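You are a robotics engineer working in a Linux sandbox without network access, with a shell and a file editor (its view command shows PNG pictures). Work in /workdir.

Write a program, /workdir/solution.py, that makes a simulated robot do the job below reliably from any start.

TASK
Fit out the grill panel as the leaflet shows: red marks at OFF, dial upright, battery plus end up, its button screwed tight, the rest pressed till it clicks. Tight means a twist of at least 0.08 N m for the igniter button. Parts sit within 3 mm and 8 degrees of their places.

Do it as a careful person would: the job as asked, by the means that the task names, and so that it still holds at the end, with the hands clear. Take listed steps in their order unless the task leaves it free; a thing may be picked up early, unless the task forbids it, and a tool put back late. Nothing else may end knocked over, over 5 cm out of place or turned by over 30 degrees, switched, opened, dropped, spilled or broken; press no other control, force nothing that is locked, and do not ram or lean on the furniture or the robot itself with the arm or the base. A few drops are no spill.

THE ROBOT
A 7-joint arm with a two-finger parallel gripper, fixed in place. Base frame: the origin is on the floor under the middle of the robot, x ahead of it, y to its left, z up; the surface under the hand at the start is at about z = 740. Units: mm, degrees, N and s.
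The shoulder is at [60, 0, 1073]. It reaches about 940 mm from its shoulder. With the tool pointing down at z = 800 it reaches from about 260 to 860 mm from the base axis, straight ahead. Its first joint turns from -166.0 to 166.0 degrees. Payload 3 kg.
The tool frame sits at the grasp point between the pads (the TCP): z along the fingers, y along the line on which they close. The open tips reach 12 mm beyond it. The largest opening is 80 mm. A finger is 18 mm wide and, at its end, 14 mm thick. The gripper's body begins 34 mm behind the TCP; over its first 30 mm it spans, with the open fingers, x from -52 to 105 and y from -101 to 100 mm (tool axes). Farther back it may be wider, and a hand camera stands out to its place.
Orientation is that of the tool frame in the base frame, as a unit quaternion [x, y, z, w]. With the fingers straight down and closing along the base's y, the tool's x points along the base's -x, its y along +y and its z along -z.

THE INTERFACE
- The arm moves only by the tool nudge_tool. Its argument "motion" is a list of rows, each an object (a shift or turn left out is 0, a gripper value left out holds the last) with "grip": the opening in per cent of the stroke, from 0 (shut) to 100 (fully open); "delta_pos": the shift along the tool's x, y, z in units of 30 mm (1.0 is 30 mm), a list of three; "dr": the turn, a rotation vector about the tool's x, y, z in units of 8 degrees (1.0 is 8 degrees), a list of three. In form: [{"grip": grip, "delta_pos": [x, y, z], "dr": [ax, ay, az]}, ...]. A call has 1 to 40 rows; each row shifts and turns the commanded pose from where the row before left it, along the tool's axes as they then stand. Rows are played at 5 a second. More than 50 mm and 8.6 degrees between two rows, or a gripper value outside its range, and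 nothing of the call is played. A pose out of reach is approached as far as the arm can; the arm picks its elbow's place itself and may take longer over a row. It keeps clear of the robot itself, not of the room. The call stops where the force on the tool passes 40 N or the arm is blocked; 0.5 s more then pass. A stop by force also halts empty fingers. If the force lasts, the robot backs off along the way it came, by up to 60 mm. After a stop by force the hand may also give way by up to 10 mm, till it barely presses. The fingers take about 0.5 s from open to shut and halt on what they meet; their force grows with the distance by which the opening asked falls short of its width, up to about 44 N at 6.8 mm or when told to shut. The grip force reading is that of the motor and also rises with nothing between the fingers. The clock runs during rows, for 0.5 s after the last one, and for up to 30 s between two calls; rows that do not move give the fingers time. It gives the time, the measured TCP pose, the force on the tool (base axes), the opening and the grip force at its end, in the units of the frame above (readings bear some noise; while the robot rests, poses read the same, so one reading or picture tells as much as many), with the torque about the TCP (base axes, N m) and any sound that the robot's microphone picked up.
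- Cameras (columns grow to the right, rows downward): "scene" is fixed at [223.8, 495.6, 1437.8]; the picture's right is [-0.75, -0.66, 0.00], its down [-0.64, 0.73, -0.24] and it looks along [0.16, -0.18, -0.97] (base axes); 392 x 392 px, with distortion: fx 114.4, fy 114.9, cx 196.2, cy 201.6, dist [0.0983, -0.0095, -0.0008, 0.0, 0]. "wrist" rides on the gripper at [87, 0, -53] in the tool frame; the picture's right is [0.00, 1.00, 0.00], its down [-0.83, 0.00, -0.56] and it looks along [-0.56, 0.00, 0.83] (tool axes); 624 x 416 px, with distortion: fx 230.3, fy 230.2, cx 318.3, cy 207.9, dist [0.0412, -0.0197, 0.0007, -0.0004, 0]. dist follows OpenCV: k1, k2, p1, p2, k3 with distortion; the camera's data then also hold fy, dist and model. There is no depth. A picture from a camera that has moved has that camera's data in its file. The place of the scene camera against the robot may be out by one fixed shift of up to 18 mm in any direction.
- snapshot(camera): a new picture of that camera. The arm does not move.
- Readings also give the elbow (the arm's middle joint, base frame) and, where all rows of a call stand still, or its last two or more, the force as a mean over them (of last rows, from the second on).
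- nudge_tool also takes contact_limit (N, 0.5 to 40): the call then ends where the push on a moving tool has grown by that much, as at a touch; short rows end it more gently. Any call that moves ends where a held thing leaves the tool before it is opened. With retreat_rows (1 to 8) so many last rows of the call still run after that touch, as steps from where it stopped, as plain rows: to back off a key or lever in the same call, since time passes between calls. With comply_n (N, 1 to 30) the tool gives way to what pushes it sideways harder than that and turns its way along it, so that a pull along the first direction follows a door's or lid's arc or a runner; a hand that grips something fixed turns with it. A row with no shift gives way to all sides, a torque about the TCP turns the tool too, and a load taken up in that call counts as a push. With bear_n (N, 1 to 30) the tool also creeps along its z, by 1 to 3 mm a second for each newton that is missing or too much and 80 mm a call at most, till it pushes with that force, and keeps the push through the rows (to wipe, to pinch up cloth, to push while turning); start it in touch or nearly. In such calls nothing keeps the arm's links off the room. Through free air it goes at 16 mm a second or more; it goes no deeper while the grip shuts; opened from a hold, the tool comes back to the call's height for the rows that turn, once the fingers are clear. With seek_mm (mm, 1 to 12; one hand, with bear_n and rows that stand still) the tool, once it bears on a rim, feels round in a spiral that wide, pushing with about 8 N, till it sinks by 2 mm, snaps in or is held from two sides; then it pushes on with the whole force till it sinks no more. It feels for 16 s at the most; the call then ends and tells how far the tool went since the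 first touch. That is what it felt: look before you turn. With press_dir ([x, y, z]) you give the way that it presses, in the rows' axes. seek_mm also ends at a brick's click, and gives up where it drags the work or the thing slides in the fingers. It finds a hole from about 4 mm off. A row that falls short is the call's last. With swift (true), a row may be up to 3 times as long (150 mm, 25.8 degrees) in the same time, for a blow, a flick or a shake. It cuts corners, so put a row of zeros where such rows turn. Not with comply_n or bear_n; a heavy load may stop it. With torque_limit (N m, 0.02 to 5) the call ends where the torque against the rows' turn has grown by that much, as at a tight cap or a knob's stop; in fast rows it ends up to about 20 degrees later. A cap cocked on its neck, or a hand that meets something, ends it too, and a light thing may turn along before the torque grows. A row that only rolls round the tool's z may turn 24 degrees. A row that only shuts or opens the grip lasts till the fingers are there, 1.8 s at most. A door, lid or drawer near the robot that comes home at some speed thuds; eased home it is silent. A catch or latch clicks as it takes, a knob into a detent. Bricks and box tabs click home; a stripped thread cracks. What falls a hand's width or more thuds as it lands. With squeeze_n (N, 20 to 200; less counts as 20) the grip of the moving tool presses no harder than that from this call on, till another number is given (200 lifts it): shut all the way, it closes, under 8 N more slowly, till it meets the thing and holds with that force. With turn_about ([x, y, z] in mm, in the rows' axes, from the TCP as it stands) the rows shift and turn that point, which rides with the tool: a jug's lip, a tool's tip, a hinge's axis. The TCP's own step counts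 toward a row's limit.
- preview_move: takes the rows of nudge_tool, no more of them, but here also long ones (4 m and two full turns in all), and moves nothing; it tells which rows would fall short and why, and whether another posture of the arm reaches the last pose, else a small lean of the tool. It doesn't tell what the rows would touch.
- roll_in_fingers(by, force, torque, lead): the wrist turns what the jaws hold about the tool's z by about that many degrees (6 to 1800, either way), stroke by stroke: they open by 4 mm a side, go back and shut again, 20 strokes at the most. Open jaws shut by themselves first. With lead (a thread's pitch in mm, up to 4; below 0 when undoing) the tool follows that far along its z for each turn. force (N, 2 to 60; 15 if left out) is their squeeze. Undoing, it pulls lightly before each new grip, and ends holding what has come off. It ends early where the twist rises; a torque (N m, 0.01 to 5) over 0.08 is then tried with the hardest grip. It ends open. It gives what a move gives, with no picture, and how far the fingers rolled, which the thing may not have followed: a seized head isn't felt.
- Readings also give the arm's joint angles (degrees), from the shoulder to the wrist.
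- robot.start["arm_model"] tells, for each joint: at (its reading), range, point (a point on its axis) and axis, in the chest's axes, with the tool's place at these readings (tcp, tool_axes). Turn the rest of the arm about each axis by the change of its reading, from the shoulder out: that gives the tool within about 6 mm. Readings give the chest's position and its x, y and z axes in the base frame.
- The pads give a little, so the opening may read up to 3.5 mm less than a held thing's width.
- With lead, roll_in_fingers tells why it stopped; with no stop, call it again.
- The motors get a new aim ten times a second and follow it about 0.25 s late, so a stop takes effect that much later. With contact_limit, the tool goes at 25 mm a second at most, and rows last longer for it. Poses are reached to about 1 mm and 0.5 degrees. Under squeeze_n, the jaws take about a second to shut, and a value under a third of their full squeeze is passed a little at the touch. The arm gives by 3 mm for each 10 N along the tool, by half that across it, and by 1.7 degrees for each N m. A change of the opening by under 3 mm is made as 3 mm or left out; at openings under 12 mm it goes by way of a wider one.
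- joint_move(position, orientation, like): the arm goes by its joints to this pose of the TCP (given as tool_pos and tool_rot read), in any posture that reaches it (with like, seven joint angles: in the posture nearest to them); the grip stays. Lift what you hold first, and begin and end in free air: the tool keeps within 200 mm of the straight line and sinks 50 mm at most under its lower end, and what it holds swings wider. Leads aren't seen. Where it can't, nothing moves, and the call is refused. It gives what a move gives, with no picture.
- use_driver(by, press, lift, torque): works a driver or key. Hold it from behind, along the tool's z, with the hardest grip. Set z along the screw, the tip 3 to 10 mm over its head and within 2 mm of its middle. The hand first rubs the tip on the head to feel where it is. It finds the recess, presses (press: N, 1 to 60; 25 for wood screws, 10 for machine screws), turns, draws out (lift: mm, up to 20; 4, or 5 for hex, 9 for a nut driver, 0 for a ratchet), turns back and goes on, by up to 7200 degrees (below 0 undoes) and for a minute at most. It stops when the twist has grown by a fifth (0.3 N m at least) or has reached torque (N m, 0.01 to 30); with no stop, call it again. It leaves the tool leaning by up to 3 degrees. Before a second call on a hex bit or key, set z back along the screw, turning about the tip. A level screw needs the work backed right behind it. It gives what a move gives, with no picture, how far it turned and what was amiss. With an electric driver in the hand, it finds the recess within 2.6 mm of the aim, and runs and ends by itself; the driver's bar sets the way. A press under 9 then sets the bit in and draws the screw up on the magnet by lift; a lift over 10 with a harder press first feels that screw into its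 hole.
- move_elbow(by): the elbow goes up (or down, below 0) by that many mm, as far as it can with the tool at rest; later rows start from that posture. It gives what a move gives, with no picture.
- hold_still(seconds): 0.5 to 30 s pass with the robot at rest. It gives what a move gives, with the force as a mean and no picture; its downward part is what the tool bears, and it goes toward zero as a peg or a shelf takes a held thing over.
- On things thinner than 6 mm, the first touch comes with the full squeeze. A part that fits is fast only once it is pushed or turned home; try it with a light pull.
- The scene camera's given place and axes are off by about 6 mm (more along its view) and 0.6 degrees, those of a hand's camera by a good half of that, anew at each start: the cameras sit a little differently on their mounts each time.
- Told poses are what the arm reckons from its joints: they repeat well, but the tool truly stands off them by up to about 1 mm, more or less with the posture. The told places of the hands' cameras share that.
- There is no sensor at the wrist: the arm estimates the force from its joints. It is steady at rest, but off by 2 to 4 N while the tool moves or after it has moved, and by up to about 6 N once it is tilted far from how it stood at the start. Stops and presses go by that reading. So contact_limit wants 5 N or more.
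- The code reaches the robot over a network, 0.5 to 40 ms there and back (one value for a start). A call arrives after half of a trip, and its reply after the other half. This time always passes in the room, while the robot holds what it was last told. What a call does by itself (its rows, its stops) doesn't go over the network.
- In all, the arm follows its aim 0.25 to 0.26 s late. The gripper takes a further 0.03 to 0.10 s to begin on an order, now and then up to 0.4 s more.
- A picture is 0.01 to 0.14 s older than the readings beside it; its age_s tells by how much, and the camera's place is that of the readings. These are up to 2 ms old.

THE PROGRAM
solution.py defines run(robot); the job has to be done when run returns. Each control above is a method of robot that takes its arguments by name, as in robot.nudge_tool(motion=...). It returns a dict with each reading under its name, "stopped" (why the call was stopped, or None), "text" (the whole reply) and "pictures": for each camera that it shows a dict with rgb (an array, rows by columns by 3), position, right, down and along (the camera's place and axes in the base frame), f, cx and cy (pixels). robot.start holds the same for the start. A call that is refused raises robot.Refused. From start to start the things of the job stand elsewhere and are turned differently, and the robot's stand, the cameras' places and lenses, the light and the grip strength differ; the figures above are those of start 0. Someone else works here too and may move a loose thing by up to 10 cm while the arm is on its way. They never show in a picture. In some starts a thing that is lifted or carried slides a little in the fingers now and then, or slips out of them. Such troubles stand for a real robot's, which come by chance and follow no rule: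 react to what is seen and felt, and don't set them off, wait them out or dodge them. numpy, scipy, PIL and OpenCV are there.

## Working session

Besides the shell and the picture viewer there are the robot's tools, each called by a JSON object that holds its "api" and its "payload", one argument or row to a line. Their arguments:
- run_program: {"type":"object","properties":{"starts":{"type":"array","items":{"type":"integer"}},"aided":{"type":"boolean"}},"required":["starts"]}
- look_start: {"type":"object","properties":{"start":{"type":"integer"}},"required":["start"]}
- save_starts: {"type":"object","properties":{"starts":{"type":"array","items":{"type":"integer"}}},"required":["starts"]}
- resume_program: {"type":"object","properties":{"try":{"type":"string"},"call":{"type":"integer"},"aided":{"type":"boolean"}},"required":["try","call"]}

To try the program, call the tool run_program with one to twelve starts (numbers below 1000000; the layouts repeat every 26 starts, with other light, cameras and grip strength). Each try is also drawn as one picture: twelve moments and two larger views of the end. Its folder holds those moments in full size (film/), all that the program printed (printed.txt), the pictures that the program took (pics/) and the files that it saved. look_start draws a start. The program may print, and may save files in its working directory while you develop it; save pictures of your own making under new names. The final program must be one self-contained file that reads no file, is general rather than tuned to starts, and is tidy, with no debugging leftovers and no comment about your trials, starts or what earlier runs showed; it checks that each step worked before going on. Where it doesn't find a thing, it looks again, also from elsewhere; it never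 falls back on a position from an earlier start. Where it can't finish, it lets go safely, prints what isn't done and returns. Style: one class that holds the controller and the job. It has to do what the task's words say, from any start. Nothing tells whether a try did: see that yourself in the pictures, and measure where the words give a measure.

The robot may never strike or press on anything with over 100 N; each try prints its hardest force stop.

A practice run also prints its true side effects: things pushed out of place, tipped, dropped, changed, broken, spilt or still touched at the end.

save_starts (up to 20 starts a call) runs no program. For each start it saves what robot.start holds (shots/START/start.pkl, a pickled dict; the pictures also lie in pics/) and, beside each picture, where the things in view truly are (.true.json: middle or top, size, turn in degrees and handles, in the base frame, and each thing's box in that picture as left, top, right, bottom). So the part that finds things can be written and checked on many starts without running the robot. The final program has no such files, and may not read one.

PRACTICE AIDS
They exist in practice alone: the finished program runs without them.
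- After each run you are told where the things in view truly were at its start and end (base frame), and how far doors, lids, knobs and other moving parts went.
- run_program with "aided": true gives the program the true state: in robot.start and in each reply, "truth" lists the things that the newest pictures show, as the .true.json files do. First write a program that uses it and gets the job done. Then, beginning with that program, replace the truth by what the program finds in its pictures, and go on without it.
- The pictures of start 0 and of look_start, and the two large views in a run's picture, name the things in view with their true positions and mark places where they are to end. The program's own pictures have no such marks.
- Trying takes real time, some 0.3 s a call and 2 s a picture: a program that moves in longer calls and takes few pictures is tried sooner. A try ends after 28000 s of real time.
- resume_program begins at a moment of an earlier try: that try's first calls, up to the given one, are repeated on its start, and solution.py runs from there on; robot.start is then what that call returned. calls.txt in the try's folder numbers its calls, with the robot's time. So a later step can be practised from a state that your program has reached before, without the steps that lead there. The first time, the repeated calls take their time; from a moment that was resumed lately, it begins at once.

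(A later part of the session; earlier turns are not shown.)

```bash
cd /workdir && cat src/c_vision.py src/d_panel.py
```

```text
    # ------------------------------------------------------------- cameras

    def make_view(self, picture, wrist=True):
        told = np.eye(4)
        axes = np.array([picture["right"], picture["down"], picture["along"]], float).T
        told[:3, :3] = Rotation.from_matrix(axes).as_matrix()
        told[:3, 3] = picture["position"]
        lens = np.array([[picture["f"], 0, picture["cx"]],
                         [0, picture.get("fy", picture["f"]), picture["cy"]], [0, 0, 1.0]])
        return Record(rgb=np.asarray(picture["rgb"], np.float32), told=told, lens=lens, wrist=wrist,
                      dist=np.array(picture.get("dist", np.zeros(5)), float),
                      tool=self.tool, width=self.width, odds=None)

    def camera(self, view):
        return view.told @ self.mount_error if view.wrist else view.told

    @staticmethod
    def project(view, points):
        """Pixels of points given in the camera's frame."""
        xy = points[..., :2] / np.maximum(points[..., 2:], 5.0)
        x, y = xy[..., 0], xy[..., 1]
        k1, k2, p1, p2, k3 = view.dist
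        r2 = np.minimum(x * x + y * y, 3.5 if view.wrist else 7.0)
        gain = 1 + r2 * (k1 + r2 * (k2 + r2 * k3))
        u = x * gain + 2 * p1 * x * y + p2 * (r2 + 2 * x * x)
        v = y * gain + 2 * p2 * x * y + p1 * (r2 + 2 * y * y)
        return np.stack([u * view.lens[0, 0] + view.lens[0, 2], v * view.lens[1, 1] + view.lens[1, 2]], -1)

    def pixels(self, view, points):
        return self.project(view, apply(inv(self.camera(view)), points))

    def on_plane(self, view, pixels, z):
        """Where the rays through these pixels meet the level z."""
        flat = cv2.undistortPoints(np.asarray(pixels, float).reshape(-1, 1, 2), view.lens, view.dist)[:, 0]
        camera = self.camera(view)
        rays = np.c_[flat, np.ones(len(flat))] @ camera[:3, :3].T
        return camera[:3, 3] + rays * ((z - camera[2, 3]) / np.minimum(rays[:, 2:], -1e-3))

    @staticmethod
    def sample(image, pixels):
        pixels = pixels.astype(np.float32)
        return cv2.remap(image, pixels[..., 0], pixels[..., 1], cv2.INTER_LINEAR, borderMode=cv2.BORDER_REPLICATE)

    def draw(self, view, canvas, solids, local, origin=(0, 0), scale=1, first=None):
        """Paint a body's colours; local is its pose in the camera's frame.

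        With first, each solid's number (counted from there) goes into the bits above the colour.
        """
        eye = inv(local)[2, 3]
        depth = [max(s.low - eye, eye - s.high, 0) - 1e-3 * (s.low == s.high) for s in solids]
        pixels = self.project(view, apply(local, np.vstack([s.corners for s in solids])))
        pixels = np.rint(((pixels - origin + 0.5) * scale - 0.5) * 16).astype(np.int32)
        ends = np.cumsum([0] + [len(s.corners) for s in solids])
        for k in np.argsort(np.negative(depth), kind="stable"):
            solid, corners = solids[k], pixels[ends[k]:ends[k + 1]]
            number, half = 0 if first is None else (first + int(k)) * 16, len(solid.outline)
            if solid.low < solid.high:
                cv2.fillConvexPoly(canvas, cv2.convexHull(corners), number + solid.side, shift=4)
                if eye < solid.low and solid.bottom != solid.side:
                    cv2.fillConvexPoly(canvas, corners[:half], number + solid.bottom, shift=4)
            if eye > solid.high and (solid.top != solid.side or solid.low == solid.high):
                cv2.fillConvexPoly(canvas, corners[half:], number + solid.top, shift=4)

    def fingers(self, view):
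        """The fingers as bodies in the base frame, for a wrist picture."""
        if not view.wrist:
            return []
        return [(finger_shape(view.width, side), view.tool @ turn(y=90)) for side in (1, -1)]

    def render(self, view, bodies, scale=1, numbered=False):
        """Colours of the bodies, each painted over those before it."""
        height, width = view.rgb.shape[:2]
        canvas = np.zeros((height * scale, width * scale), np.int32)
        to_camera, count = inv(self.camera(view)), 1
        for solids, pose in bodies:
            self.draw(view, canvas, solids, to_camera @ pose, scale=scale, first=count if numbered else None)
            count += len(solids)
        return canvas

    # ------------------------------------------------------- fitting edges

    @staticmethod
    def outline(solid, eye, spacing):
        """Points and directions of the edges of a solid that stand out, seen from eye."""
        count = len(solid.outline)
        low, high = solid.corners[:count], solid.corners[count:]
        facing = np.einsum("ij,ij->i", solid.normals, eye[:2] - solid.outline) > 0
        if solid.low == solid.high:
            spans = [(high, np.roll(high, -1, 0), np.full(count, eye[2] > solid.high))]
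        else:
            above, below = eye[2] > solid.high, eye[2] < solid.low
            spans = [(high, np.roll(high, -1, 0), (facing != above) | facing & (solid.top != solid.side)),
                     (low, np.roll(low, -1, 0), (facing != below) | facing & (solid.bottom != solid.side)),
                     (low, high, facing != np.roll(facing, 1))]
        start = np.vstack([a[seen] for a, _, seen in spans])
        step = np.vstack([(b - a)[seen] for a, b, seen in spans])
        pieces = np.ceil(np.linalg.norm(step, axis=1) / spacing).astype(int)
        edge = np.repeat(np.arange(len(step)), pieces)
        share = (np.arange(len(edge)) - (np.cumsum(pieces) - pieces)[edge] + 0.5) / pieces[edge]
        return start[edge] + step[edge] * share[:, None], unit(step)[edge]

    def find_edges(self, view, body, behind, before, reach):
        """Match the visible edges of a body with edges in the picture, up to reach pixels away."""
        solids, pose = body
        local = inv(self.camera(view)) @ pose
        eye = inv(local)[:3, 3]
        canvas = self.render(view, behind + [body] + before, scale=2, numbered=True)
        spacing = 2.0 * np.linalg.norm(eye - solids[0].corners.mean(0)) / view.lens[0, 0]
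        found = [self.outline(solid, eye, spacing) for solid in solids]
        number = 1 + sum(len(s) for s, _ in behind) + np.repeat(np.arange(len(found)), [len(p) for p, _ in found])
        points, along = (np.vstack(column) for column in zip(*found))
        at = self.project(view, apply(local, points))
        along = unit(self.project(view, apply(local, points + 0.1 * along)) - at)
        across = np.c_[along[:, 1], -along[:, 0]]
        size = np.array(view.rgb.shape[1::-1])
        keep = np.all((at > reach + 3) & (at < size - reach - 4), 1) & (apply(local, points)[:, 2] > 30)
        points, number, at, along, across = (a[keep] for a in (points, number, at, along, across))
        left, right = (canvas[tuple(np.rint((at + side * across) * 2 + 0.5).astype(int).T[::-1])]
                       for side in (-1.1, 1.1))
        trust = EDGE_TRUST[left % 16, right % 16] * ((left // 16 == number) | (right // 16 == number))
        keep = trust > 0
        points, at, along, across, trust = (a[keep] for a in (points, at, along, across, trust))
        left, right, number = left[keep] % 16, right[keep] % 16, number[keep] - 1 - sum(len(s) for s, _ in behind)
        if not len(points):
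            return Record(points=points, at=at, across=across, weight=trust, trust=trust, solid=number)

        steps = np.arange(-reach - 1, reach + 1.01, 0.5)
        line = at[:, None] + steps[:, None] * across[:, None]
        profile = sum(self.sample(view.rgb, line + d * along[:, None]) for d in (-1, 0, 1)) / 3
        slope = profile[:, 2:] - profile[:, :-2]
        strength = np.linalg.norm(slope, axis=2)
        for a, b in set(zip(left, right)):
            if a not in SHINY and b not in SHINY:
                pair = (left == a) & (right == b)
                way = unit(self.usual_colour(view, b) - self.usual_colour(view, a))
                strength[pair] = slope[pair] @ way
        steps = steps[1:-1]
        best = 1 + np.argmax((strength * np.exp(-0.5 * (steps / reach) ** 2))[:, 1:-1], 1)
        a, b, c = (strength[np.arange(len(best)), best + d] for d in (-1, 0, 1))
        offset = steps[best] + 0.25 * np.clip((a - c) / np.minimum(a - 2 * b + c, -1e-6), -2, 2)
        contrast = b / (profile.mean((1, 2)) + 30)
        weight = trust * np.clip((contrast - 0.02) / 0.1, 0, 1) * (b >= 0.9 * np.maximum(a, c))
        return Record(points=points, at=at + offset[:, None] * across, across=across, weight=weight, trust=trust,
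                      solid=number)

    def misfit(self, view, edges, local):
        """How far, in pixels, the matched edges lie from those of the body at this pose."""
        return np.einsum("ij,ij->i", self.project(view, apply(local, edges.points)) - edges.at, edges.across)

    @staticmethod
    def robust(misfit, weight, scale):
        return weight * np.sign(misfit) * scale * np.sqrt(np.log1p((misfit / scale) ** 2))

    def fit_edges(self, views, solids, pose_of, spread, behind=(), before=None, reaches=(4, 2, 1.5)):
        """Fit pose_of(numbers) to the pictures; spread is how far each number may be from 0.

        Gives the pose and the share of the body's edges that were found in their place.
        """
        numbers, share = np.zeros(len(spread)), 0.0
        for reach in reaches:
            matched = [(view, inv(self.camera(view)), self.find_edges(
                view, (solids, pose_of(numbers)), list(behind),
                self.fingers(view) if before is None else before, reach)) for view in views]

            def misfits(x):
                pose = pose_of(x)
                return np.concatenate([self.misfit(v, e, to_camera @ pose) for v, to_camera, e in matched])

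            weight = np.concatenate([e.weight for _, _, e in matched])
            trust = np.concatenate([e.trust for _, _, e in matched])
            numbers = least_squares(lambda x: np.r_[self.robust(misfits(x), weight, reach / 3), x / spread],
                                    numbers, x_scale=spread, max_nfev=15).x
            share = (weight * (np.abs(misfits(numbers)) < 0.8)).sum() / max(trust.sum(), 10)
        return pose_of(numbers), share

    # ------------------------------------------------------------- colours

    def plan_view(self, view, image, frame, xs, ys):
        """The image as seen from above, on the plane of frame, and where it shows that plane."""
        grid = np.stack(np.broadcast_arrays(xs[None, :], ys[:, None], 0.0), -1)
        local = apply(inv(self.camera(view)) @ frame, grid)
        at = self.project(view, local)
        size = np.array(view.rgb.shape[1::-1])
        seen = (np.all((at > 0) & (at < size - 1), -1) & (local[..., 2] > 0.45 * np.linalg.norm(local, axis=-1)))
        return self.sample(image, at), seen

    @staticmethod
    def tones(rgb):
        """Log ratios of red to green and of green to blue, and log brightness."""
        log = np.log(rgb + 6.0)
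        return np.stack([log[..., 0] - log[..., 1], log[..., 1] - log[..., 2], np.log(rgb.mean(-1) + 6.0)], -1)

    def table_tone(self, view):
        """The tones of the table in this picture: the commonest brown."""
        tones = self.tones(cv2.blur(view.rgb, (3, 3))[::3, ::3].reshape(-1, 3))
        brown = tones[(np.abs(tones[:, 0] - 0.3) < 0.2) & (np.abs(tones[:, 1] - 0.25) < 0.17) & (tones[:, 2] > 3.6)]
        if len(brown) < 300:
            return np.array([0.28, 0.25, 4.7])
        middle = np.median(brown, 0)
        for _ in range(4):
            near = np.argsort(np.abs(brown - middle)[:, :2].sum(1))[:len(brown) // 2]
            middle = np.median(brown[near], 0)
        return middle

    def usual_colour(self, view, colour):
        return np.array(COLOURS[colour], float)

    # ----------------------------------------------------------- the panel

    def spot_panel(self, view):
        """The likeliest pose of the panel: a pale oblong with table all round it."""
        tones = self.tones(view.rgb) - self.table_tone(view)
        cool = np.clip((-0.22 - tones[..., 0] - tones[..., 1]) / 0.08, -1, 1)
        maps = np.dstack([np.where(tones[..., 2] > -0.8, cool, -1), -cool]).astype(np.float32)
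        maps[self.render(view, self.fingers(view)) > 0] = 0
        cell, best = 5.0, (-1.0, None)
        xs, ys = np.arange(-600, 600, cell), np.arange(200, 950, cell)
        inner, outer = (tuple(int(s / cell) // 2 * 2 + 1 for s in np.array(PANEL_SIZE[:2]) + more) for more in (0, 50))
        for bearing in np.arange(-180, 180, 2.5):
            frame = shift(*self.shoulder[:2], self.table_z + PANEL_SIZE[2]) @ turn(z=bearing)
            plan, seen = self.plan_view(view, maps, frame, xs, ys)
            inside, around = (cv2.boxFilter(plan * seen[..., None], -1, size, normalize=False,
                                            borderType=cv2.BORDER_CONSTANT) for size in (inner, outer))
            score = (inside[..., 0] / np.prod(inner) + (around - inside)[..., 1] / (np.prod(outer) - np.prod(inner))) / 2
            score[:, np.abs(xs) > 400] = -1
            row, column = np.unravel_index(np.argmax(score), score.shape)
            if score[row, column] > best[0]:
                best = (float(score[row, column]), frame @ shift(xs[column], ys[row], 0))
        return best

    def calibrate(self, views, reaches):
        """Fit the panel's place and the seat of the wrist camera to pictures from several sides."""
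        spread = np.array([4, 4, 6, 0.5, 0.5, 0.5, 30, 30, 1, 5])
        for reach in reaches:
            panel = self.panel
            matched = [(view, None, self.find_edges(view, (PANEL, panel), [], self.fingers(view), reach))
                       for view in views]
            if len(views) > 2:
                matched += [(view, body[1], self.find_edges(view, body, [], [], reach))
                            for view in views for body in self.fingers(view)]
            weight = np.concatenate([edges.weight for _, _, edges in matched])
            start = np.r_[self.mount_error[:3, 3], turn_of(self.mount_error),
                          0, 0, panel[2, 3] - self.table_z - PANEL_SIZE[2], 0]

            def poses(x):
                return twist(x[:6]), panel @ shift(x[6], x[7], x[8] - start[8]) @ turn(z=x[9])

            def misfits(x):
                error, pose = poses(x)
                return np.concatenate([self.misfit(view, edges, inv(view.told @ error) @ (pose if at is None else at))
                                       for view, at, edges in matched])

            found = least_squares(lambda x: np.r_[self.robust(misfits(x), weight, reach / 3) / 4, x / spread],
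                                  start, x_scale=spread, max_nfev=15).x
            self.mount_error, self.panel = poses(found)
        trust = sum(edges.trust.sum() for _, _, edges in matched)
        return (weight * (np.abs(misfits(found)) < 1.0)).sum() / max(trust, 100)

    def look_on_panel(self, point, distance, choices):
        """Look at a point of the panel's frame; bearings count from the way to its back."""
        back = heading(self.panel[:3, 1])
        return self.look_at(apply(self.panel, point), distance, [(back + b, steep) for b, steep in choices])

    def find_panel(self):
        """Find the panel from a safe height, then measure it and the camera's seat from near by."""
        _, hint = self.spot_panel(self.make_view(self.robot.start["pictures"]["scene"], False))
        for bearing in (heading(hint[:3, 3] - self.shoulder), 0, 45, -45, 80, -80):
            self.panel, self.furniture, self.mount_error = None, [], np.eye(4)
            self.travel(shift(*self.shoulder[:2], self.table_z + 320) @ turn(z=bearing) @ shift(420, 0, 0)
                        @ downward(0, 4))
            views = [self.look()]
            score, self.panel = self.spot_panel(views[0])
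            if score < 0.45 or self.calibrate(views, (6, 4, 2)) < 0.3:
                continue
            self.furniture = self.rough_furniture()
            for point, distance, choices in CALIBRATION_LOOKS:
                view = self.look_on_panel(point, distance, choices)
                if view is not None:
                    views.append(view)
                    share = self.calibrate(views, (10, 5, 2.5))
            if len(views) > 3 and share > 0.5:
                self.calibrate(views, (2, 1.5))
                self.table_z = self.table[2, 3]
                self.furniture = ([block(self.table @ pose, *ranges) for pose, *ranges in FURNITURE]
                                  + [block(self.panel, (-225, 225), (-60, 60), (-PANEL_SIZE[2], 0))]
                                  + [block(self.panel, (x - 4, x + 4), (-4, 4), (0, STEM_HEIGHT), True) for x in VALVES])
                return views
        raise Failure("the panel was not found")

    def rough_furniture(self):
        """Room for all that may stand round the panel, till it has been measured."""
        table = self.panel @ shift(0, 0, -PANEL_SIZE[2])
        return [block(table, (-900, 900), (-400, 500), (0, 85)),
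                block(table @ shift(0, 145, 0) @ turn(x=54), (-235, 235), (0, 345), (-200, 10)),
                block(table, (-900, 900), (370, 500), (0, 330))]
```

```bash
cd /workdir && cat src/e_parts.py
```

```text
    # ------------------------------------------------------ the loose parts

    @property
    def table(self):
        return self.panel @ shift(0, 0, -PANEL_SIZE[2])

    def ground(self, view):
        """Masks of the pixels that would show the bare table and the bare face of the panel."""
        height, width = view.rgb.shape[:2]
        grid = np.stack(np.meshgrid(np.arange(0, width, 3) + 1, np.arange(0, height, 3) + 1), -1)
        eye = apply(inv(self.table), self.camera(view)[:3, 3])
        spots = apply(inv(self.table), self.on_plane(view, grid, self.table[2, 3]))
        low, high = np.array(WORK_AREA).T
        inside = np.all((spots[:, :2] > low) & (spots[:, :2] < high), 1)
        for pose, *ranges in FURNITURE:
            start = apply(inv(pose), eye)
            cuts = (np.array(ranges).T[:, None] - start) / (apply(inv(pose), spots) - start + 1e-9)
            inside &= cuts.min(0).max(1).clip(0) > cuts.max(0).min(1).clip(max=1)
        inside = np.kron(inside.reshape(grid.shape[:2]), np.ones((3, 3), bool))[:height, :width]
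        colours = self.render(view, [(PANEL, self.panel)] + self.fingers(view))
        colours[self.render(view, [(SHAPES[thing.kind], thing.pose) for thing in self.fitted]) > 0] = FLANK
        colours[-22:] = FINGER
        shrink = np.ones((5, 5), np.uint8)
        return [cv2.erode(mask.astype(np.uint8), shrink) > 0 for mask in (inside & (colours == 0), colours == STEEL)]

    def against_table(self, view, on_table):
        """Warmth, greenness and brightness, less those of the table near by, in sun or shade."""
        tones = self.tones(cv2.GaussianBlur(view.rgb, (0, 0), 0.6)) - self.table_tone(view)
        tones = np.dstack([tones[..., 0] + tones[..., 1], tones[..., 1] - tones[..., 0], tones[..., 2]]).astype(np.float32)
        small = cv2.blur(tones, (3, 3))[1::4, 1::4]
        brown = on_table[1::4, 1::4] & (np.abs(small[..., 0] + 0.02) < 0.3) & (np.abs(small[..., 1]) < 0.11)
        gain = np.float32([250, 250, 70])
        coded = np.clip(small * gain + 128, 0, 255).astype(np.uint8)
        coded[~brown] = 255 * (np.indices(brown.shape).sum(0) % 2)[~brown][:, None]
        size = int(np.clip(8000 / (self.camera(view)[2, 3] - self.table[2, 3]), 15, 51)) | 1
        local = (cv2.medianBlur(coded, size) - np.float32(128)) / gain
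        local *= np.clip(cv2.blur(brown.astype(np.float32), (size, size)) * 10 - 1, 0, 1)[..., None]
        return tones - cv2.resize(local, tones.shape[1::-1])

    def weigh(self, view):
        """For each pixel and colour, the log odds of that colour against the bare ground."""
        on_table, on_panel = self.ground(view)
        tones = self.against_table(view, on_table)
        chance = {colour: 0.01 + sum(share / np.prod(spread) / 15.7 * np.exp(
            -0.5 * (((tones - np.float32(mean)) / np.float32(spread)) ** 2).sum(-1)) for share, mean, spread in mixture)
            for colour, mixture in TONES.items()}
        bare = np.where(on_panel, chance[STEEL] + 0.2 * chance[METAL], chance[TABLE] + 0.3 * chance[WOOD])
        view.odds = np.zeros(tones.shape[:2] + (16,), np.float32)
        for colour in set(TONES) - {TABLE}:
            view.odds[..., colour] = np.clip(np.log(chance[colour] / (chance[TABLE] if colour == WOOD else bare)), -3, 3)
        view.odds[on_panel, WOOD] = 0
        view.odds[on_panel, METAL] = 0
        view.open, view.on_panel = on_table | on_panel, on_panel
        view.odds[~view.open] = 0

    def window(self, view, point, radius, taken):
        """The odds round a point, coarsened to about a pixel for 1.5 mm; None if it is hardly seen."""
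        at = self.pixels(view, point + np.vstack([np.zeros(3), np.eye(3)]))
        steps = at[1:] - at[0]
        camera = inv(self.camera(view))
        size = np.array(view.rgb.shape[1::-1])
        if apply(camera, point)[2] < 50 or np.any(at[0] < 4) or np.any(at[0] > size - 5):
            return None
        density = np.linalg.svd(steps)[1][0]
        coarse = max(1, int(density * 1.5 + 0.3))
        half = int(radius * density / coarse) + 1
        origin = np.rint(at[0]).astype(int) - half * coarse
        span = (2 * half + 1) * coarse
        low, high = np.maximum(origin, 0), np.minimum(origin + span, size)
        source = np.s_[low[1]:high[1], low[0]:high[0]]
        odds = np.zeros((span, span, 16), np.float32)
        part = odds[low[1] - origin[1]:high[1] - origin[1], low[0] - origin[0]:high[0] - origin[0]]
        part[...] = np.where(taken[source][..., None], np.minimum(view.odds[source], 0) * 0.3, view.odds[source])
        part[..., 15] = view.open[source]
        odds = odds.reshape(2 * half + 1, coarse, 2 * half + 1, coarse, 16).mean((1, 3))
        seen = odds[half * 2 // 3:half * 4 // 3, half * 2 // 3:half * 4 // 3, 15].mean()
        return Record(view=view, camera=camera, odds=odds, origin=origin, scale=1 / coarse, half=half,
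                      steps=steps / coarse, worth=seen * min(density, 1.2)) if seen > 0.15 else None

    def stencil(self, window, kind, pose):
        canvas = np.zeros(window.odds.shape[:2], np.uint8)
        self.draw(window.view, canvas, SHAPES[kind], window.camera @ pose, window.origin, window.scale)
        if pose[2, 2] < -0.9:
            canvas[canvas == METAL] = STEEL
        return canvas

    def evidence(self, windows, kind, pose):
        """The log odds that the thing is there, and over how many open pixels they are summed."""
        total = area = 0.0
        for window in windows:
            canvas = self.stencil(window, kind, pose)
            rows, columns = np.nonzero(canvas)
            total += window.odds[rows, columns, canvas[rows, columns]].sum()
            area += window.odds[rows, columns, 15].sum()
        return total, area

    def best_shift(self, windows, kind, pose, shifts):
        """The best of these level shifts of a pose, and its log odds."""
        total = np.zeros(len(shifts), np.float32)
        for window in windows:
            canvas = self.stencil(window, kind, pose)
            x, y, width, height = cv2.boundingRect(canvas)
            if width == 0:
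                continue
            patch = canvas[y:y + height, x:x + width]
            scores = sum(cv2.matchTemplate(window.planes[colour], (patch == colour).astype(np.float32), cv2.TM_CCORR)
                         for colour in np.flatnonzero(np.bincount(patch.ravel())[1:]) + 1)
            total += self.sample(scores, (shifts @ window.steps[:2] + [x, y])[None])[0]
        best = int(np.argmax(total))
        return float(total[best]), shift(*shifts[best], 0) @ pose

    def polish(self, windows, thing):
        """Climb to the best place, turn and spin of a resting thing."""
        moves = [lambda by, pose: shift(by, 0, 0) @ pose, lambda by, pose: shift(0, by, 0) @ pose,
                 lambda by, pose: self.turned_about_middle(thing.kind, pose, 4 * by)]
        if thing.rolls:
            moves.append(lambda by, pose: pose @ turn(z=8 * by))
        thing.score, thing.area = self.evidence(windows, thing.kind, thing.pose)
        for step in (2.0, 2.0, 1.0, 1.0, 0.5):
            for move in moves:
                for by in (step, -step):
                    pose = move(by, thing.pose)
                    score, area = self.evidence(windows, thing.kind, pose)
                    if score > thing.score:
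                        thing.score, thing.area, thing.pose = score, area, pose
                        break
        return thing

    @staticmethod
    def turned_about_middle(kind, pose, by):
        middle = apply(pose, [0, 0, HEIGHTS[kind] / 2])
        return shift(middle) @ turn(z=by) @ shift(-middle) @ pose

    def identify(self, views, taken, spot, kinds):
        """The thing and pose that best explain the pictures near a spot on the table or the panel."""
        radius, play = (125, 30) if kinds == ["block"] else (62, 24)
        windows = [self.window(view, spot + [0, 0, 18], radius, mask) for view, mask in zip(views, taken)]
        windows = sorted(filter(None, windows), key=lambda window: -window.worth)[:3]
        if not windows:
            return None
        for window in windows:
            window.planes = np.ascontiguousarray(window.odds.transpose(2, 0, 1))
        shifts = np.stack(np.meshgrid(*[np.arange(-play, play + 1, 1.5)] * 2), -1).reshape(-1, 2)
        guesses = []
        for kind in kinds:
            for tilt, spins, period in RESTS[kind]:
                lifts = (0, BATTERY_FOOT) if (kind, tilt) == ("battery", 0) else (0,)
                rests = [shift(0, 0, lift) @ resting(kind, tilt, spin) for spin in spins for lift in lifts]
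                step = 10 if kind == "block" else 30 if len(spins) > 1 else 20
                tries = [self.best_shift(windows[:2], kind, shift(spot) @ turn(z=yaw) @ rest, shifts)
                         for yaw in np.arange(0, period, step) for rest in rests]
                for score, pose in sorted(tries, key=lambda t: -t[0])[:2]:
                    guesses.append(Record(kind=kind, pose=pose, tilt=tilt, rolls=len(spins) > 1, score=score))
        best = sorted(guesses, key=self.merit)[-7:]
        return max((self.polish(windows, guess) for guess in best), key=self.merit)

    @staticmethod
    def merit(guess):
        """Ways of lying that are seldom met need clearly better evidence."""
        return guess.score * (1.0 if guess.tilt in (0, 54, 81, 83) else 0.94)

    def claim(self, view, thing):
        """The pixels that a thing explains."""
        mask = (self.render(view, [(SHAPES[thing.kind], thing.pose)]) > 0).astype(np.uint8)
        mask = cv2.dilate(mask, np.ones((3, 3), np.uint8)) > 0
        if thing.kind == "block":
            mask &= view.odds[..., [BLUE, WHITE, RED, BLACK]].max(-1) < 0.3
        return mask

    def clues(self, view, taken, colours):
        """Spots where the picture shows something that is not explained yet, with their areas."""
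        mask = ((view.odds[..., colours].max(-1) > 1.2) & ~taken).astype(np.uint8)
        mask = cv2.morphologyEx(cv2.morphologyEx(mask, cv2.MORPH_CLOSE, np.ones((3, 3))), cv2.MORPH_OPEN, np.ones((3, 3)))
        count, labels, stats, _ = cv2.connectedComponentsWithStats(mask)
        depth = cv2.distanceTransform(cv2.copyMakeBorder(mask, 1, 1, 1, 1, cv2.BORDER_CONSTANT), cv2.DIST_L2, 3)[1:-1, 1:-1]
        found = []
        for label in range(1, count):
            rows, columns = np.nonzero(labels == label)
            inner = depth[rows, columns] > 0.6 * depth[rows, columns].max()
            rows, columns = rows[inner], columns[inner]
            k = np.argmin((rows - rows.mean()) ** 2 + (columns - columns.mean()) ** 2)
            level = (self.panel if view.on_panel[rows[k], columns[k]] else self.table)[2, 3]
            spot, *beside = self.on_plane(view, [columns[k], rows[k]] + np.eye(3, 2, -1), level + 20)
            area = np.linalg.norm(np.cross(*(beside - spot)))
            if area < 14 and stats[label, cv2.CC_STAT_AREA] * area > 110 and depth[rows[k], columns[k]] ** 2 * area > 12:
                found.append((stats[label, cv2.CC_STAT_AREA] * np.sqrt(area), np.r_[spot[:2], level]))
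        return found

    def explain(self, views, centre=None, radius=np.inf):
        """Add to the known things those that these pictures show besides."""
        for view in views:
            if view.odds is None:
                self.weigh(view)
        taken = [np.any([np.zeros_like(view.open)] + [self.claim(view, thing) for thing in self.things], 0)
                 for view in views]
        added = []
        for kinds, colours in ((["block"], [WOOD]), (list(SHAPES)[:-1], [BLACK, RIBS, RED, BLUE, WHITE])):
            tried = []
            for _ in range(24):
                clues = [clue for view, mask in zip(views, taken) for clue in self.clues(view, mask, colours)
                         if all(np.linalg.norm(clue[1] - spot) > 12 for spot in tried)
                         and (centre is None or np.linalg.norm((clue[1] - centre)[:2]) < radius)]
                if not clues or kinds == ["block"] and (len(tried) > 2 or self.known("block")):
                    break
                tried.append(max(clues, key=lambda clue: clue[0])[1])
                thing = self.identify(views, taken, tried[-1], kinds)
                if thing is not None and np.linalg.norm((middle_of(thing) - tried[-1])[:2]) > 15:
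                    again = self.identify(views, taken, np.r_[middle_of(thing)[:2], tried[-1][2]], kinds)
                    thing = max(filter(None, (thing, again)), key=self.merit)
                if thing is not None and self.is_credible(thing):
                    self.things.append(thing)
                    added.append(thing)
                    taken = [mask | self.claim(view, thing) for view, mask in zip(views, taken)]
        return added

    def is_credible(self, thing):
        """Whether the evidence is good, and the thing would not stand inside another."""
        others = [b for other in self.things if {other.kind, thing.kind} != {"block", "battery"}
                  for b in blocks_of(other.kind, other.pose)]
        others.append(block(self.panel, (-225, 225), (-60, 60), (-PANEL_SIZE[2], 0)))
        return (thing.score > (600 if thing.kind == "block" else 60) and thing.score > 0.6 * thing.area
                and clearances(blocks_of(thing.kind, thing.pose), others).min() > -5)

    def known(self, kind):
        return sorted((thing for thing in self.things if thing.kind == kind), key=lambda thing: -thing.score)

    def survey(self, looks):
        """Look over the whole table from above and note where everything lies."""
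        self.open_to(0)
        views = [self.look_on_panel((*spot, -PANEL_SIZE[2]), distance, choices) for spot, distance, choices in looks]
        views = [view for view in views if view is not None]
        self.forget_moved(views)
        self.explain(views)

    def inspect(self, spot):
        """Look at a spot from two sides, and work out afresh what lies there; gives those things."""
        outward = heading(spot - self.shoulder)
        ways = [(0, 80), (0, 68), (30, 72), (-30, 72), (70, 62), (-70, 62), (110, 62), (-110, 62), (45, 55), (-45, 55),
                (180, 80), (150, 68), (-150, 68), (0, 56), (60, 80), (-60, 80), (25, 46), (-25, 46), (0, 44)]
        views = []
        for distance in (190, 190, 250, 250, 320):
            fresh = [(outward + bearing, steepness) for bearing, steepness in ways if all(
                angle((downward(outward + bearing, 56 - steepness) @ MOUNT)[:3, 2], view.told[:3, 2]) > 27 for view in views)]
            view = self.look_at(spot, distance, fresh) if len(views) < 2 else None
            if view is not None:
                views.append(view)
        if not views:
            return []
        near = [thing for thing in self.things if np.linalg.norm((middle_of(thing) - spot)[:2]) < 65]
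        self.things = [thing for thing in self.things if thing not in near]
        self.gone += near
        self.forget_moved(views)
        found = self.explain(views, spot, 190)
        for thing in found:
            self.refine(thing, views)
        return [thing for thing in found if np.linalg.norm((middle_of(thing) - spot)[:2]) < 65]

    def forget_moved(self, views):
        """Drop the things that these pictures should show but do not."""
        for view in views:
            if view.odds is None:
                self.weigh(view)
        for thing in list(self.things):
            windows = [self.window(view, middle_of(thing), 85 if thing.kind == "block" else 42, np.zeros_like(view.open))
                       for view in views]
            score, area = self.evidence([window for window in windows if window is not None], thing.kind, thing.pose)
            if area > 60 and score < 0.3 * area:
                self.things.remove(thing)
                self.gone.insert(0, thing)

    def refine(self, thing, views):
        """Fit a resting thing's edges closely; gives the share of them that was found."""
        start, middle = thing.pose, middle_of(thing)
        spread = np.array([3, 3, 0.4, 0.7, 0.7, 6, 12 if thing.rolls else 0.01])
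        if not thing.tilt % 180:
            spread[3:5] = 0.2

        def pose_of(x):
            return shift(middle) @ twist(x[:6]) @ shift(-middle) @ start @ turn(z=x[6])

        shape = SHAPES[thing.kind]
        if thing.kind == "battery" and self.table_z + 10 < start[2, 3] < self.table_z + 30:
            shape = [prism(shape[0].outline, 38 - BATTERY_FOOT, shape[0].high, BLUE)] + shape[1:]
        thing.pose, share = self.fit_edges(views, shape, pose_of, spread, reaches=(4, 2.5, 1.5))
        return share

    def leads(self, kind):
        """Things that are, were or may be of this kind, the likeliest first."""
        def is_surplus(other):
            return len(self.known(other)) + sum(thing.kind == other for thing in self.fitted) > COUNTS[other]

        def awkwardness(thing):
            return abs(np.linalg.norm((middle_of(thing) - self.shoulder)[:2]) - 520) + 3 * thing.tilt

        return (sorted(self.known(kind), key=awkwardness) + [thing for thing in self.gone if thing.kind == kind][:3]
                + sorted((thing for thing in self.things if is_surplus(thing.kind)), key=lambda thing: -thing.tilt))

    def find(self, kind):
        """A loose thing of this kind, just measured from near by."""
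        tried = []
        for looks in SURVEYS[::-1] + (None,):
            for _ in range(10):
                spots = [middle_of(thing) for thing in self.leads(kind)]
                spots = [spot for spot in spots if all(np.linalg.norm((spot - other)[:2]) > 20 for other in tried)]
                if not spots:
                    break
                tried.append(np.r_[spots[0][:2], min(spots[0][2], self.level_under(spots[0]) + 40)])
                found = [thing for thing in self.inspect(tried[-1]) if thing.kind == kind]
                if found:
                    return min(found, key=lambda thing: np.linalg.norm(middle_of(thing) - tried[-1]))
            if looks:
                self.survey(looks)
                tried = []
        return None
```

```bash
cd /workdir && cat src/f_grasp.py src/g_job.py
```

```text
    # ------------------------------------------------------ planning grasps

    @staticmethod
    def grasp(centre, closing, approach, width):
        pose = shift(centre)
        pose[:3, :3] = np.c_[np.cross(closing, approach), closing, approach]
        return Record(pose=pose, width=width)

    @staticmethod
    def closings(widths):
        """Level lines along which the fingers can close on an upright part, with its widths."""
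        step = 15 if len(widths) == 1 else 90
        return [(np.r_[polar(1, a), 0], widths[a // 90 % len(widths)]) for a in range(0, 360, step)]

    def grasps_from_above(self, thing):
        grip = GRIPS[thing.kind]
        return [self.grasp(UP * grip.above, closing, -UP, width) for closing, width in self.closings(grip.above_widths)]

    def leaning_grasps(self, thing):
        """Grasps that close along a level line and lean about it, in the part's frame."""
        grip, up = GRIPS[thing.kind], thing.pose[2, :3]
        if thing.tilt % 180:
            level = unit(np.cross(UP, up))
            across = int(abs(level[1]) > abs(level[0])) % len(grip.side_widths)
            if len(grip.side_widths) > 1:
                level = np.eye(3)[across]
            closings, leans = [(level * sign, grip.side_widths[across]) for sign in (1, -1)], range(-56, 57, 4)
        else:
            closings, leans = self.closings(grip.side_widths), range(-49, 50, 7)
        found = []
        for closing, width in closings:
            for lean in leans:
                approach = turn(*closing * lean)[:3, :3] @ -unit(up - closing * (up @ closing))
                found.append(self.grasp(UP * grip.side - 3 * approach, closing, approach, width))
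        return found

    def level_under(self, point):
        x, y, _ = apply(inv(self.panel), point)
        return self.panel[2, 3] if abs(x) < PANEL_SIZE[0] / 2 and abs(y) < PANEL_SIZE[1] / 2 else self.table_z

    def raised(self, grasp, pose):
        """The grasp moved up so that the finger tips stay off what the part rests on."""
        tool = pose @ grasp.pose
        lowest = apply(tool, [[9, 0, 12], [-9, 0, 12]])[:, 2].min()
        lift = max(0.0, self.level_under(tool[:3, 3]) + 2.0 - lowest)
        return Record(pose=shift(pose[2, :3] * lift) @ grasp.pose, width=grasp.width)

    def access(self, tool, width, obstacles):
        """Cost, opening and posture for taking hold or letting go at a pose; None if it cannot be done."""
        back = tool @ shift(0, 0, -STANDOFF)
        for play in (11, 7, 4):
            opening = min(80, width + 2 * play)
            spare = clearances(hand_blocks(tool, opening) + hand_blocks(tool, width)[7:], obstacles) - HAND_MARGINS
            spare[7:, 0] += 8 * (spare[7:, 0] > 0)
            if spare.min() > (1.5 if play > 4 else 0):
                break
        else:
            return None
        if min(self.room(tool @ shift(0, 0, -STANDOFF * share), obstacles, opening) for share in (0.3, 0.6, 1)) < 3:
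            return None
        joints = self.posture(tool)
        if joints is None or clearances(self.arm_blocks(joints), obstacles).min() < 8:
            return None
        if any(self.solve(pose, joints) is None for pose in (back, shift(0, 0, 35) @ tool)):
            return None
        cost = self.strain(joints) + (11 - play) / 10 + 2.5 / (spare.min() + 2)
        return Record(cost=cost, opening=opening, joints=joints, tool=tool)

    def plans(self, thing, grasps, goals, enough=6):
        """Ways to take the thing and bring it to one of goals(grasp), the best first."""
        obstacles = self.obstacles(without=thing)
        picks = []
        for grasp in grasps:
            grasp = self.raised(grasp, thing.pose)
            lean = angle((thing.pose @ grasp.pose)[:3, 2], -UP)
            options = goals(grasp)
            pick = self.access(thing.pose @ grasp.pose, grasp.width, obstacles) if options else None
            if pick is not None:
                picks.append((pick.cost + (lean / 50) ** 2 + (angle((options[0] @ grasp.pose)[:3, 2], -UP) / 50) ** 2,
                              grasp, options))
        plans = []
        for cost, grasp, options in sorted(picks, key=lambda pick: pick[0]):
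            found = len(plans)
            for goal in options:
                final = self.raised(grasp, goal)
                x, _, z = apply(inv(final.pose), UP * GRIPS[thing.kind].side)
                if final.pose[2, 2] > -0.999 and (abs(x) > 7.5 or z > 10.5):
                    continue
                place = self.access(goal @ final.pose, grasp.width, obstacles)
                pick = place and self.access(thing.pose @ final.pose, grasp.width, obstacles)
                if pick:
                    plans.append(Record(cost=cost + place.cost, grasp=final, pick=pick, place=place, goal=goal))
                if len(plans) > found + 5:
                    break
            enough -= len(plans) > found
            if not enough:
                break
        return sorted(plans, key=lambda plan: plan.cost)

    def free_spots(self, thing):
        """Places on the table with room all round, within easy reach."""
        spots = apply(self.table, [(x, y, 0) for x in range(-480, 481, 30) for y in range(-260, -119, 28)])
        reach = np.linalg.norm((spots - self.shoulder)[:, :2], axis=1)
        room = clearances([block(shift(spot), (-1, 1), (-1, 1), (2, 10)) for spot in spots],
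                          self.obstacles(without=thing)[1:]).min(1)
        merit = (np.minimum(room, 120) - 0.4 * np.maximum(np.abs(reach - 500) - 60, 0)
                 - 0.04 * np.linalg.norm(spots - middle_of(thing), axis=1))
        chosen = []
        for k in np.argsort(-merit):
            if room[k] > 45 and len(chosen) < 4 and all(np.linalg.norm(spots[k] - spot) > 70 for spot in chosen):
                chosen.append(spots[k])
        return chosen

    def laid_down(self, thing, tilt, spots):
        """Goals for a grasp: the part turned about the line of the fingers to this tilt, on these spots."""
        def goals(grasp):
            level = grasp.pose[:3, 1]
            spins = {0.0} if not tilt % 180 else {heading(level) - 90, heading(level) + 90}
            rests = [resting(thing.kind, tilt, -spin) for spin in spins]
            rest = min(rests, key=lambda rest: (rest @ grasp.pose)[2, 2])
            if angle((rest @ grasp.pose)[:3, 2], -UP) > 62:
                return []
            facing = heading(np.cross((rest @ grasp.pose)[:3, 1], UP))
            return [shift(spot) @ turn(z=heading(spot - self.shoulder) + by - facing) @ rest
                    for spot in spots for by in (0, 45, -45, 90, -90, 135, -135, 180)]
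        return goals

    def plan_fitting(self, thing, seats):
        """The best way to bring the thing straight to one of its seats, or None."""
        most = SEATS[thing.kind].lean
        plans = self.plans(thing, self.grasps_from_above(thing), lambda grasp: seats) if thing.tilt < 1 else []
        if most and not plans:
            grasps = [grasp for grasp in self.leaning_grasps(thing) if angle(grasp.pose[:3, 2], -UP) < most]
            plans = self.plans(thing, grasps, lambda grasp: seats)
        return plans[0] if plans else None

    def plan_staging(self, thing, seats, ahead=2):
        """The best way to set the thing down so that it can be fitted from there, in a move or two."""
        spots, grasps = self.free_spots(thing), self.leaning_grasps(thing)
        tilts = [tilt for tilt, _, _ in RESTS[thing.kind] if thing.tilt - 100 < tilt < thing.tilt + 60]
        for tilt in tilts:
            if thing.kind == "thermometer" and tilt == 0 or tilt >= thing.tilt and ahead < 2:
                continue
            tried = []
            for plan in self.plans(thing, grasps, self.laid_down(thing, tilt, spots), enough=4):
                if len(tried) < 6 and all(gap(plan.goal, goal)[1] > 30 for goal in tried):
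                    tried.append(plan.goal)
                    plan.tilt, now = tilt, (thing.pose, thing.tilt)
                    thing.pose, thing.tilt = plan.goal, tilt
                    useful = not tilt or self.plan_fitting(thing, seats) or ahead and self.plan_staging(thing, seats, ahead - 1)
                    thing.pose, thing.tilt = now
                    if useful:
                        return plan
        return None

    # --------------------------------------------------- taking and leaving

    def pick(self, thing, plan):
        """Take the thing as planned, after a last look, and lift it."""
        self.open_to(plan.pick.opening)
        back = plan.pick.tool @ shift(0, 0, -STANDOFF)
        self.travel(back, self.solve(back, plan.pick.joints))
        view = self.look()
        self.forget_moved([view])
        self.explain([view], middle_of(thing), 110)
        before = thing.pose
        if thing in self.things:
            self.refine(thing, [view])
        tool = thing.pose @ plan.grasp.pose
        if thing not in self.things or gap(before, thing.pose)[0] > 4:
            raise Failure(f"the {thing.kind} is no longer where it was")
        if self.room(tool, self.obstacles(without=thing)[1:]) < -1:
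            raise Failure(f"something has come too near the {thing.kind}")
        if not self.close_in(tool, -tool[:3, 2], (22, 8, 0), 10):
            self.move(back)
            raise Failure(f"the fingers met something on the way to the {thing.kind}")
        pose = inv(self.tool) @ thing.pose
        self.open_to(0)
        if abs(self.width + 1 - plan.grasp.width) > 3.5:
            self.open_to(plan.pick.opening)
            self.move(back)
            raise Failure(f"the {thing.kind} was missed")
        self.things.remove(thing)
        off = apply(pose, UP * GRIPS[thing.kind].side)[1]
        self.held = Record(kind=thing.kind, pose=shift(0, -off, 0) @ pose, width=self.width,
                           origin=Record(goal=thing.pose, tilt=thing.tilt, place=plan.pick))
        self.move(shift(0, 0, 35) @ self.tool, 8)

    def holding_at(self, pose):
        """The tool's pose that has the held part at this pose."""
        return pose @ inv(self.held.pose)

    def carry(self, pose, joints):
        tool = self.holding_at(pose)
        self.travel(tool, self.solve(tool, joints))

    def let_go(self, opening):
        """Open the fingers and draw them back; gives the part as it was left."""
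        thing = Record(kind=self.held.kind, pose=self.tool @ self.held.pose)
        self.held = None
        self.open_to(opening)
        self.move(self.tool @ shift(0, 0, -STANDOFF), 12)
        return thing

    def set_down(self, plan):
        """Put the held part on the table as planned, once the spot is seen to be free."""
        self.carry(shift(0, 0, 35) @ plan.goal, plan.place.joints)
        self.close_in(self.holding_at(plan.goal), UP, (12, -6), 6)
        thing = self.let_go(plan.place.opening)
        self.things.append(Record(kind=thing.kind, pose=plan.goal, tilt=plan.tilt, rolls=False, score=0.0))

    # ------------------------------------------------------------- fitting

    def mounted(self):
        """The panel and what is fitted to it, as bodies, the lowest first."""
        bodies = [(PANEL, self.panel)]
        for thing in self.fitted:
            bodies.append((showing(thing.kind), thing.pose))
        return bodies

    def measure_held(self, view, sure_of_height):
        """Fit the held part's place between the pads, which it may have slid in."""
        held, shape = view.tool @ self.held.pose, SHAPES[self.held.kind]
        pads = shift(apply(view.tool, [0, 0, 3])) @ turn(z=heading(view.tool[:3, 1]) - 90)
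        spin = 6.0 if len(GRIPS[self.held.kind].above_widths) == 1 else 0.3

        def pose_of(x):
            return pads @ twist(x[:6]) @ inv(pads) @ held @ turn(z=x[6])

        tight, loose = (self.fit_edges([view], shape, pose_of, np.array([side, 0.3, height, 0.2, pitch, 0.01, spin]),
                                       self.mounted(), reaches=reaches)
                        for side, height, pitch, reaches in ((0.15, 0.03, 0.1, (4, 2, 1.5)),
                                                             (3.0, 0.03 if sure_of_height else 1.0, 2.0, (12, 7, 4, 2, 1.5))))
        pose, _ = loose if loose[1] > tight[1] + (0.05 if sure_of_height else 0.2) else tight
        self.held.pose = inv(view.tool) @ pose
        return tight, loose

    def panel_error(self, view, seat):
        """How far the panel stands, round a seat, from where the arm in this posture reckons it."""
        near = [solid for solid in PANEL[1:] if solid.high == 0] + PANEL[:1]
        hiding = self.mounted()[1:] + [(PANEL[-len(VALVES):], self.panel)]
        hiding += [(SHAPES[self.held.kind], view.tool @ self.held.pose)] + self.fingers(view)
        pose, _ = self.fit_edges([view], PANEL[:-len(VALVES)], lambda x: shift(x) @ self.panel, np.array([0.2, 0.2, 0.1]),
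                                 before=hiding, reaches=(3, 1.5))
        return pose @ inv(self.panel)

    def height_over(self, seat):
        return (self.tool @ self.held.pose)[2, 3] - seat[2, 3]

    def enter(self, plan):
        """Bring the held part into its place, as far as it goes under a light push."""
        kind = self.held.kind
        rim = SEATS[kind].rim - SEATS[kind].left
        hover = shift(0, 0, rim + (32 if kind == "bezel" else 22))
        self.carry(hover @ plan.goal, plan.place.joints)
        for attempt, yaw in enumerate((0, 0, 3, -3, 0)):
            view = self.look()
            self.measure_held(view, attempt > 0)
            seat = self.panel_error(view, plan.goal) @ plan.goal @ turn(z=yaw)
            tool = self.holding_at(seat)
            self.glide(hover @ tool, 8)
            depth = 0 if kind == "battery" else -4
            self.close_in(tool, UP, (rim + 13, rim + 7, rim + 2.5, depth), 8)
            if self.height_over(seat) > rim - 2.5:
                met = self.height_over(seat)
                self.bear(12, seek_mm=3 + min(attempt, 2))
                if self.height_over(seat) > met - 1.8:
                    self.bear(4)
                    self.held.pose = inv(self.tool) @ shift(0, 0, rim - met) @ self.tool @ self.held.pose
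                    self.move(hover @ self.holding_at(seat), 8)
                    continue
            return seat
        raise Failure(f"the {kind} did not go into its place")

    def press(self):
        """Push down, harder and harder, till it clicks; True if the click was heard."""
        self.sounds = ""
        for force in (15, 23, 30):
            self.bear(force, 8)
        self.bear(6)
        return "snap" in self.sounds

    def press_with_tips(self, thing, joints):
        """Press on top of a part with the finger tips; gives how far its top stands too high."""
        top = apply(thing.pose, [0, 0, HEIGHTS[thing.kind]])
        opening = 22 if thing.kind == "bezel" else 0
        obstacles = self.obstacles(without=thing)
        tools = [shift(top + UP * TIP) @ downward(bearing) for bearing in range(0, 360, 30)]
        ways = [(gap(tool, self.tool)[1], tool) for tool in tools if self.room(tool, obstacles, opening) > 3]
        for _, tool in sorted(ways, key=lambda way: way[0]):
            above = shift(0, 0, 35) @ tool
            if self.posture(above) is not None:
                self.open_to(opening)
                self.travel(above)
                self.close_in(tool, UP, (10, -5), 8)
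                self.press()
                height = self.tool[2, 3] - tool[2, 3]
                self.move(above)
                return height
        raise Failure(f"the {thing.kind} cannot be reached to press it")

    def screw(self):
        """Screw the held button down till it is tight, and see that the housing stays home."""
        self.held = None
        self.tighten(1440)
        self.open_to(0)
        self.press()
        self.tighten(90)
        self.move(self.tool @ shift(0, 0, -STANDOFF), 12)

    def tighten(self, by):
        for _ in range(2):
            self.call("roll_in_fingers", by=by, force=20, torque=TIGHT, lead=THREAD_PITCH)
            if "twist" in (self.reply["stopped"] or ""):
                return
        raise Failure("the button does not come tight")

    def check(self, thing):
        """Look at a fitted part; gives its pose as seen and the share of its edges that was found."""
        view, seat = self.look(), thing.pose
        behind = [(shape, pose) for shape, pose in self.mounted() if pose is not seat]
        return self.fit_edges([view], showing(thing.kind), lambda x: seat @ twist(x), np.array([0.2, 0.2, 2, 0.3, 0.3, 8]),
                              behind, reaches=(7, 4, 2, 1.5))

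    def fit(self, thing, plan):
        """Take a part, put it in and make it fast."""
        kind = thing.kind
        self.pick(thing, plan)
        self.sounds = ""
        self.enter(plan)
        fitted = Record(kind=kind, pose=plan.goal @ shift(0, 0, SEATS[kind].home - SEATS[kind].left))
        if kind == "button":
            self.screw()
        elif kind == "battery":
            self.let_go(plan.place.opening)
        else:
            clicked = "snap" in self.sounds
            clicked |= self.press()
            self.let_go(plan.place.opening)
        self.fitted.append(fitted)
        pose, share = self.check(fitted)
        if kind not in ("button", "battery") and not clicked:
            self.press_with_tips(fitted, plan.place.joints)

    # ------------------------------------------------------------- the job

    def recover(self):
        """After a mishap: put back what is held and lift the hand off the work."""
        if self.held is not None:
            self.set_down(self.held.origin)

    def do_step(self, kind, place):
        """Fit one part, turning it over first where that is needed; gives what stopped that, if anything."""
        seats = [self.panel @ shift(*place, SEATS[kind].left) @ turn(z=yaw) for yaw in SEATS[kind].yaws]
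        trouble = "it could not be brought into a good grip"
        for _ in range(10):
            try:
                self.recover()
                thing = self.find(kind)
                if thing is None:
                    return "it was not found"
                plan = self.plan_fitting(thing, seats)
                if plan is not None:
                    self.fit(thing, plan)
                    return None
                plan = self.plan_staging(thing, seats)
                if plan is None:
                    raise Failure(f"there is no way to take the {kind}")
                self.pick(thing, plan)
                self.set_down(plan)
            except Failure as failure:
                trouble = self.note(failure)
        return trouble

    def note(self, failure):
        return str(failure)

    def run(self):
        self.find_panel()
        self.survey(SURVEYS[0])
        for kind, place in STEPS:
            trouble = self.do_step(kind, place)
            if trouble:
                print(f"Not done: the {kind}: {trouble}")


def run(robot):
    GrillPanelFitter(robot).run()
```

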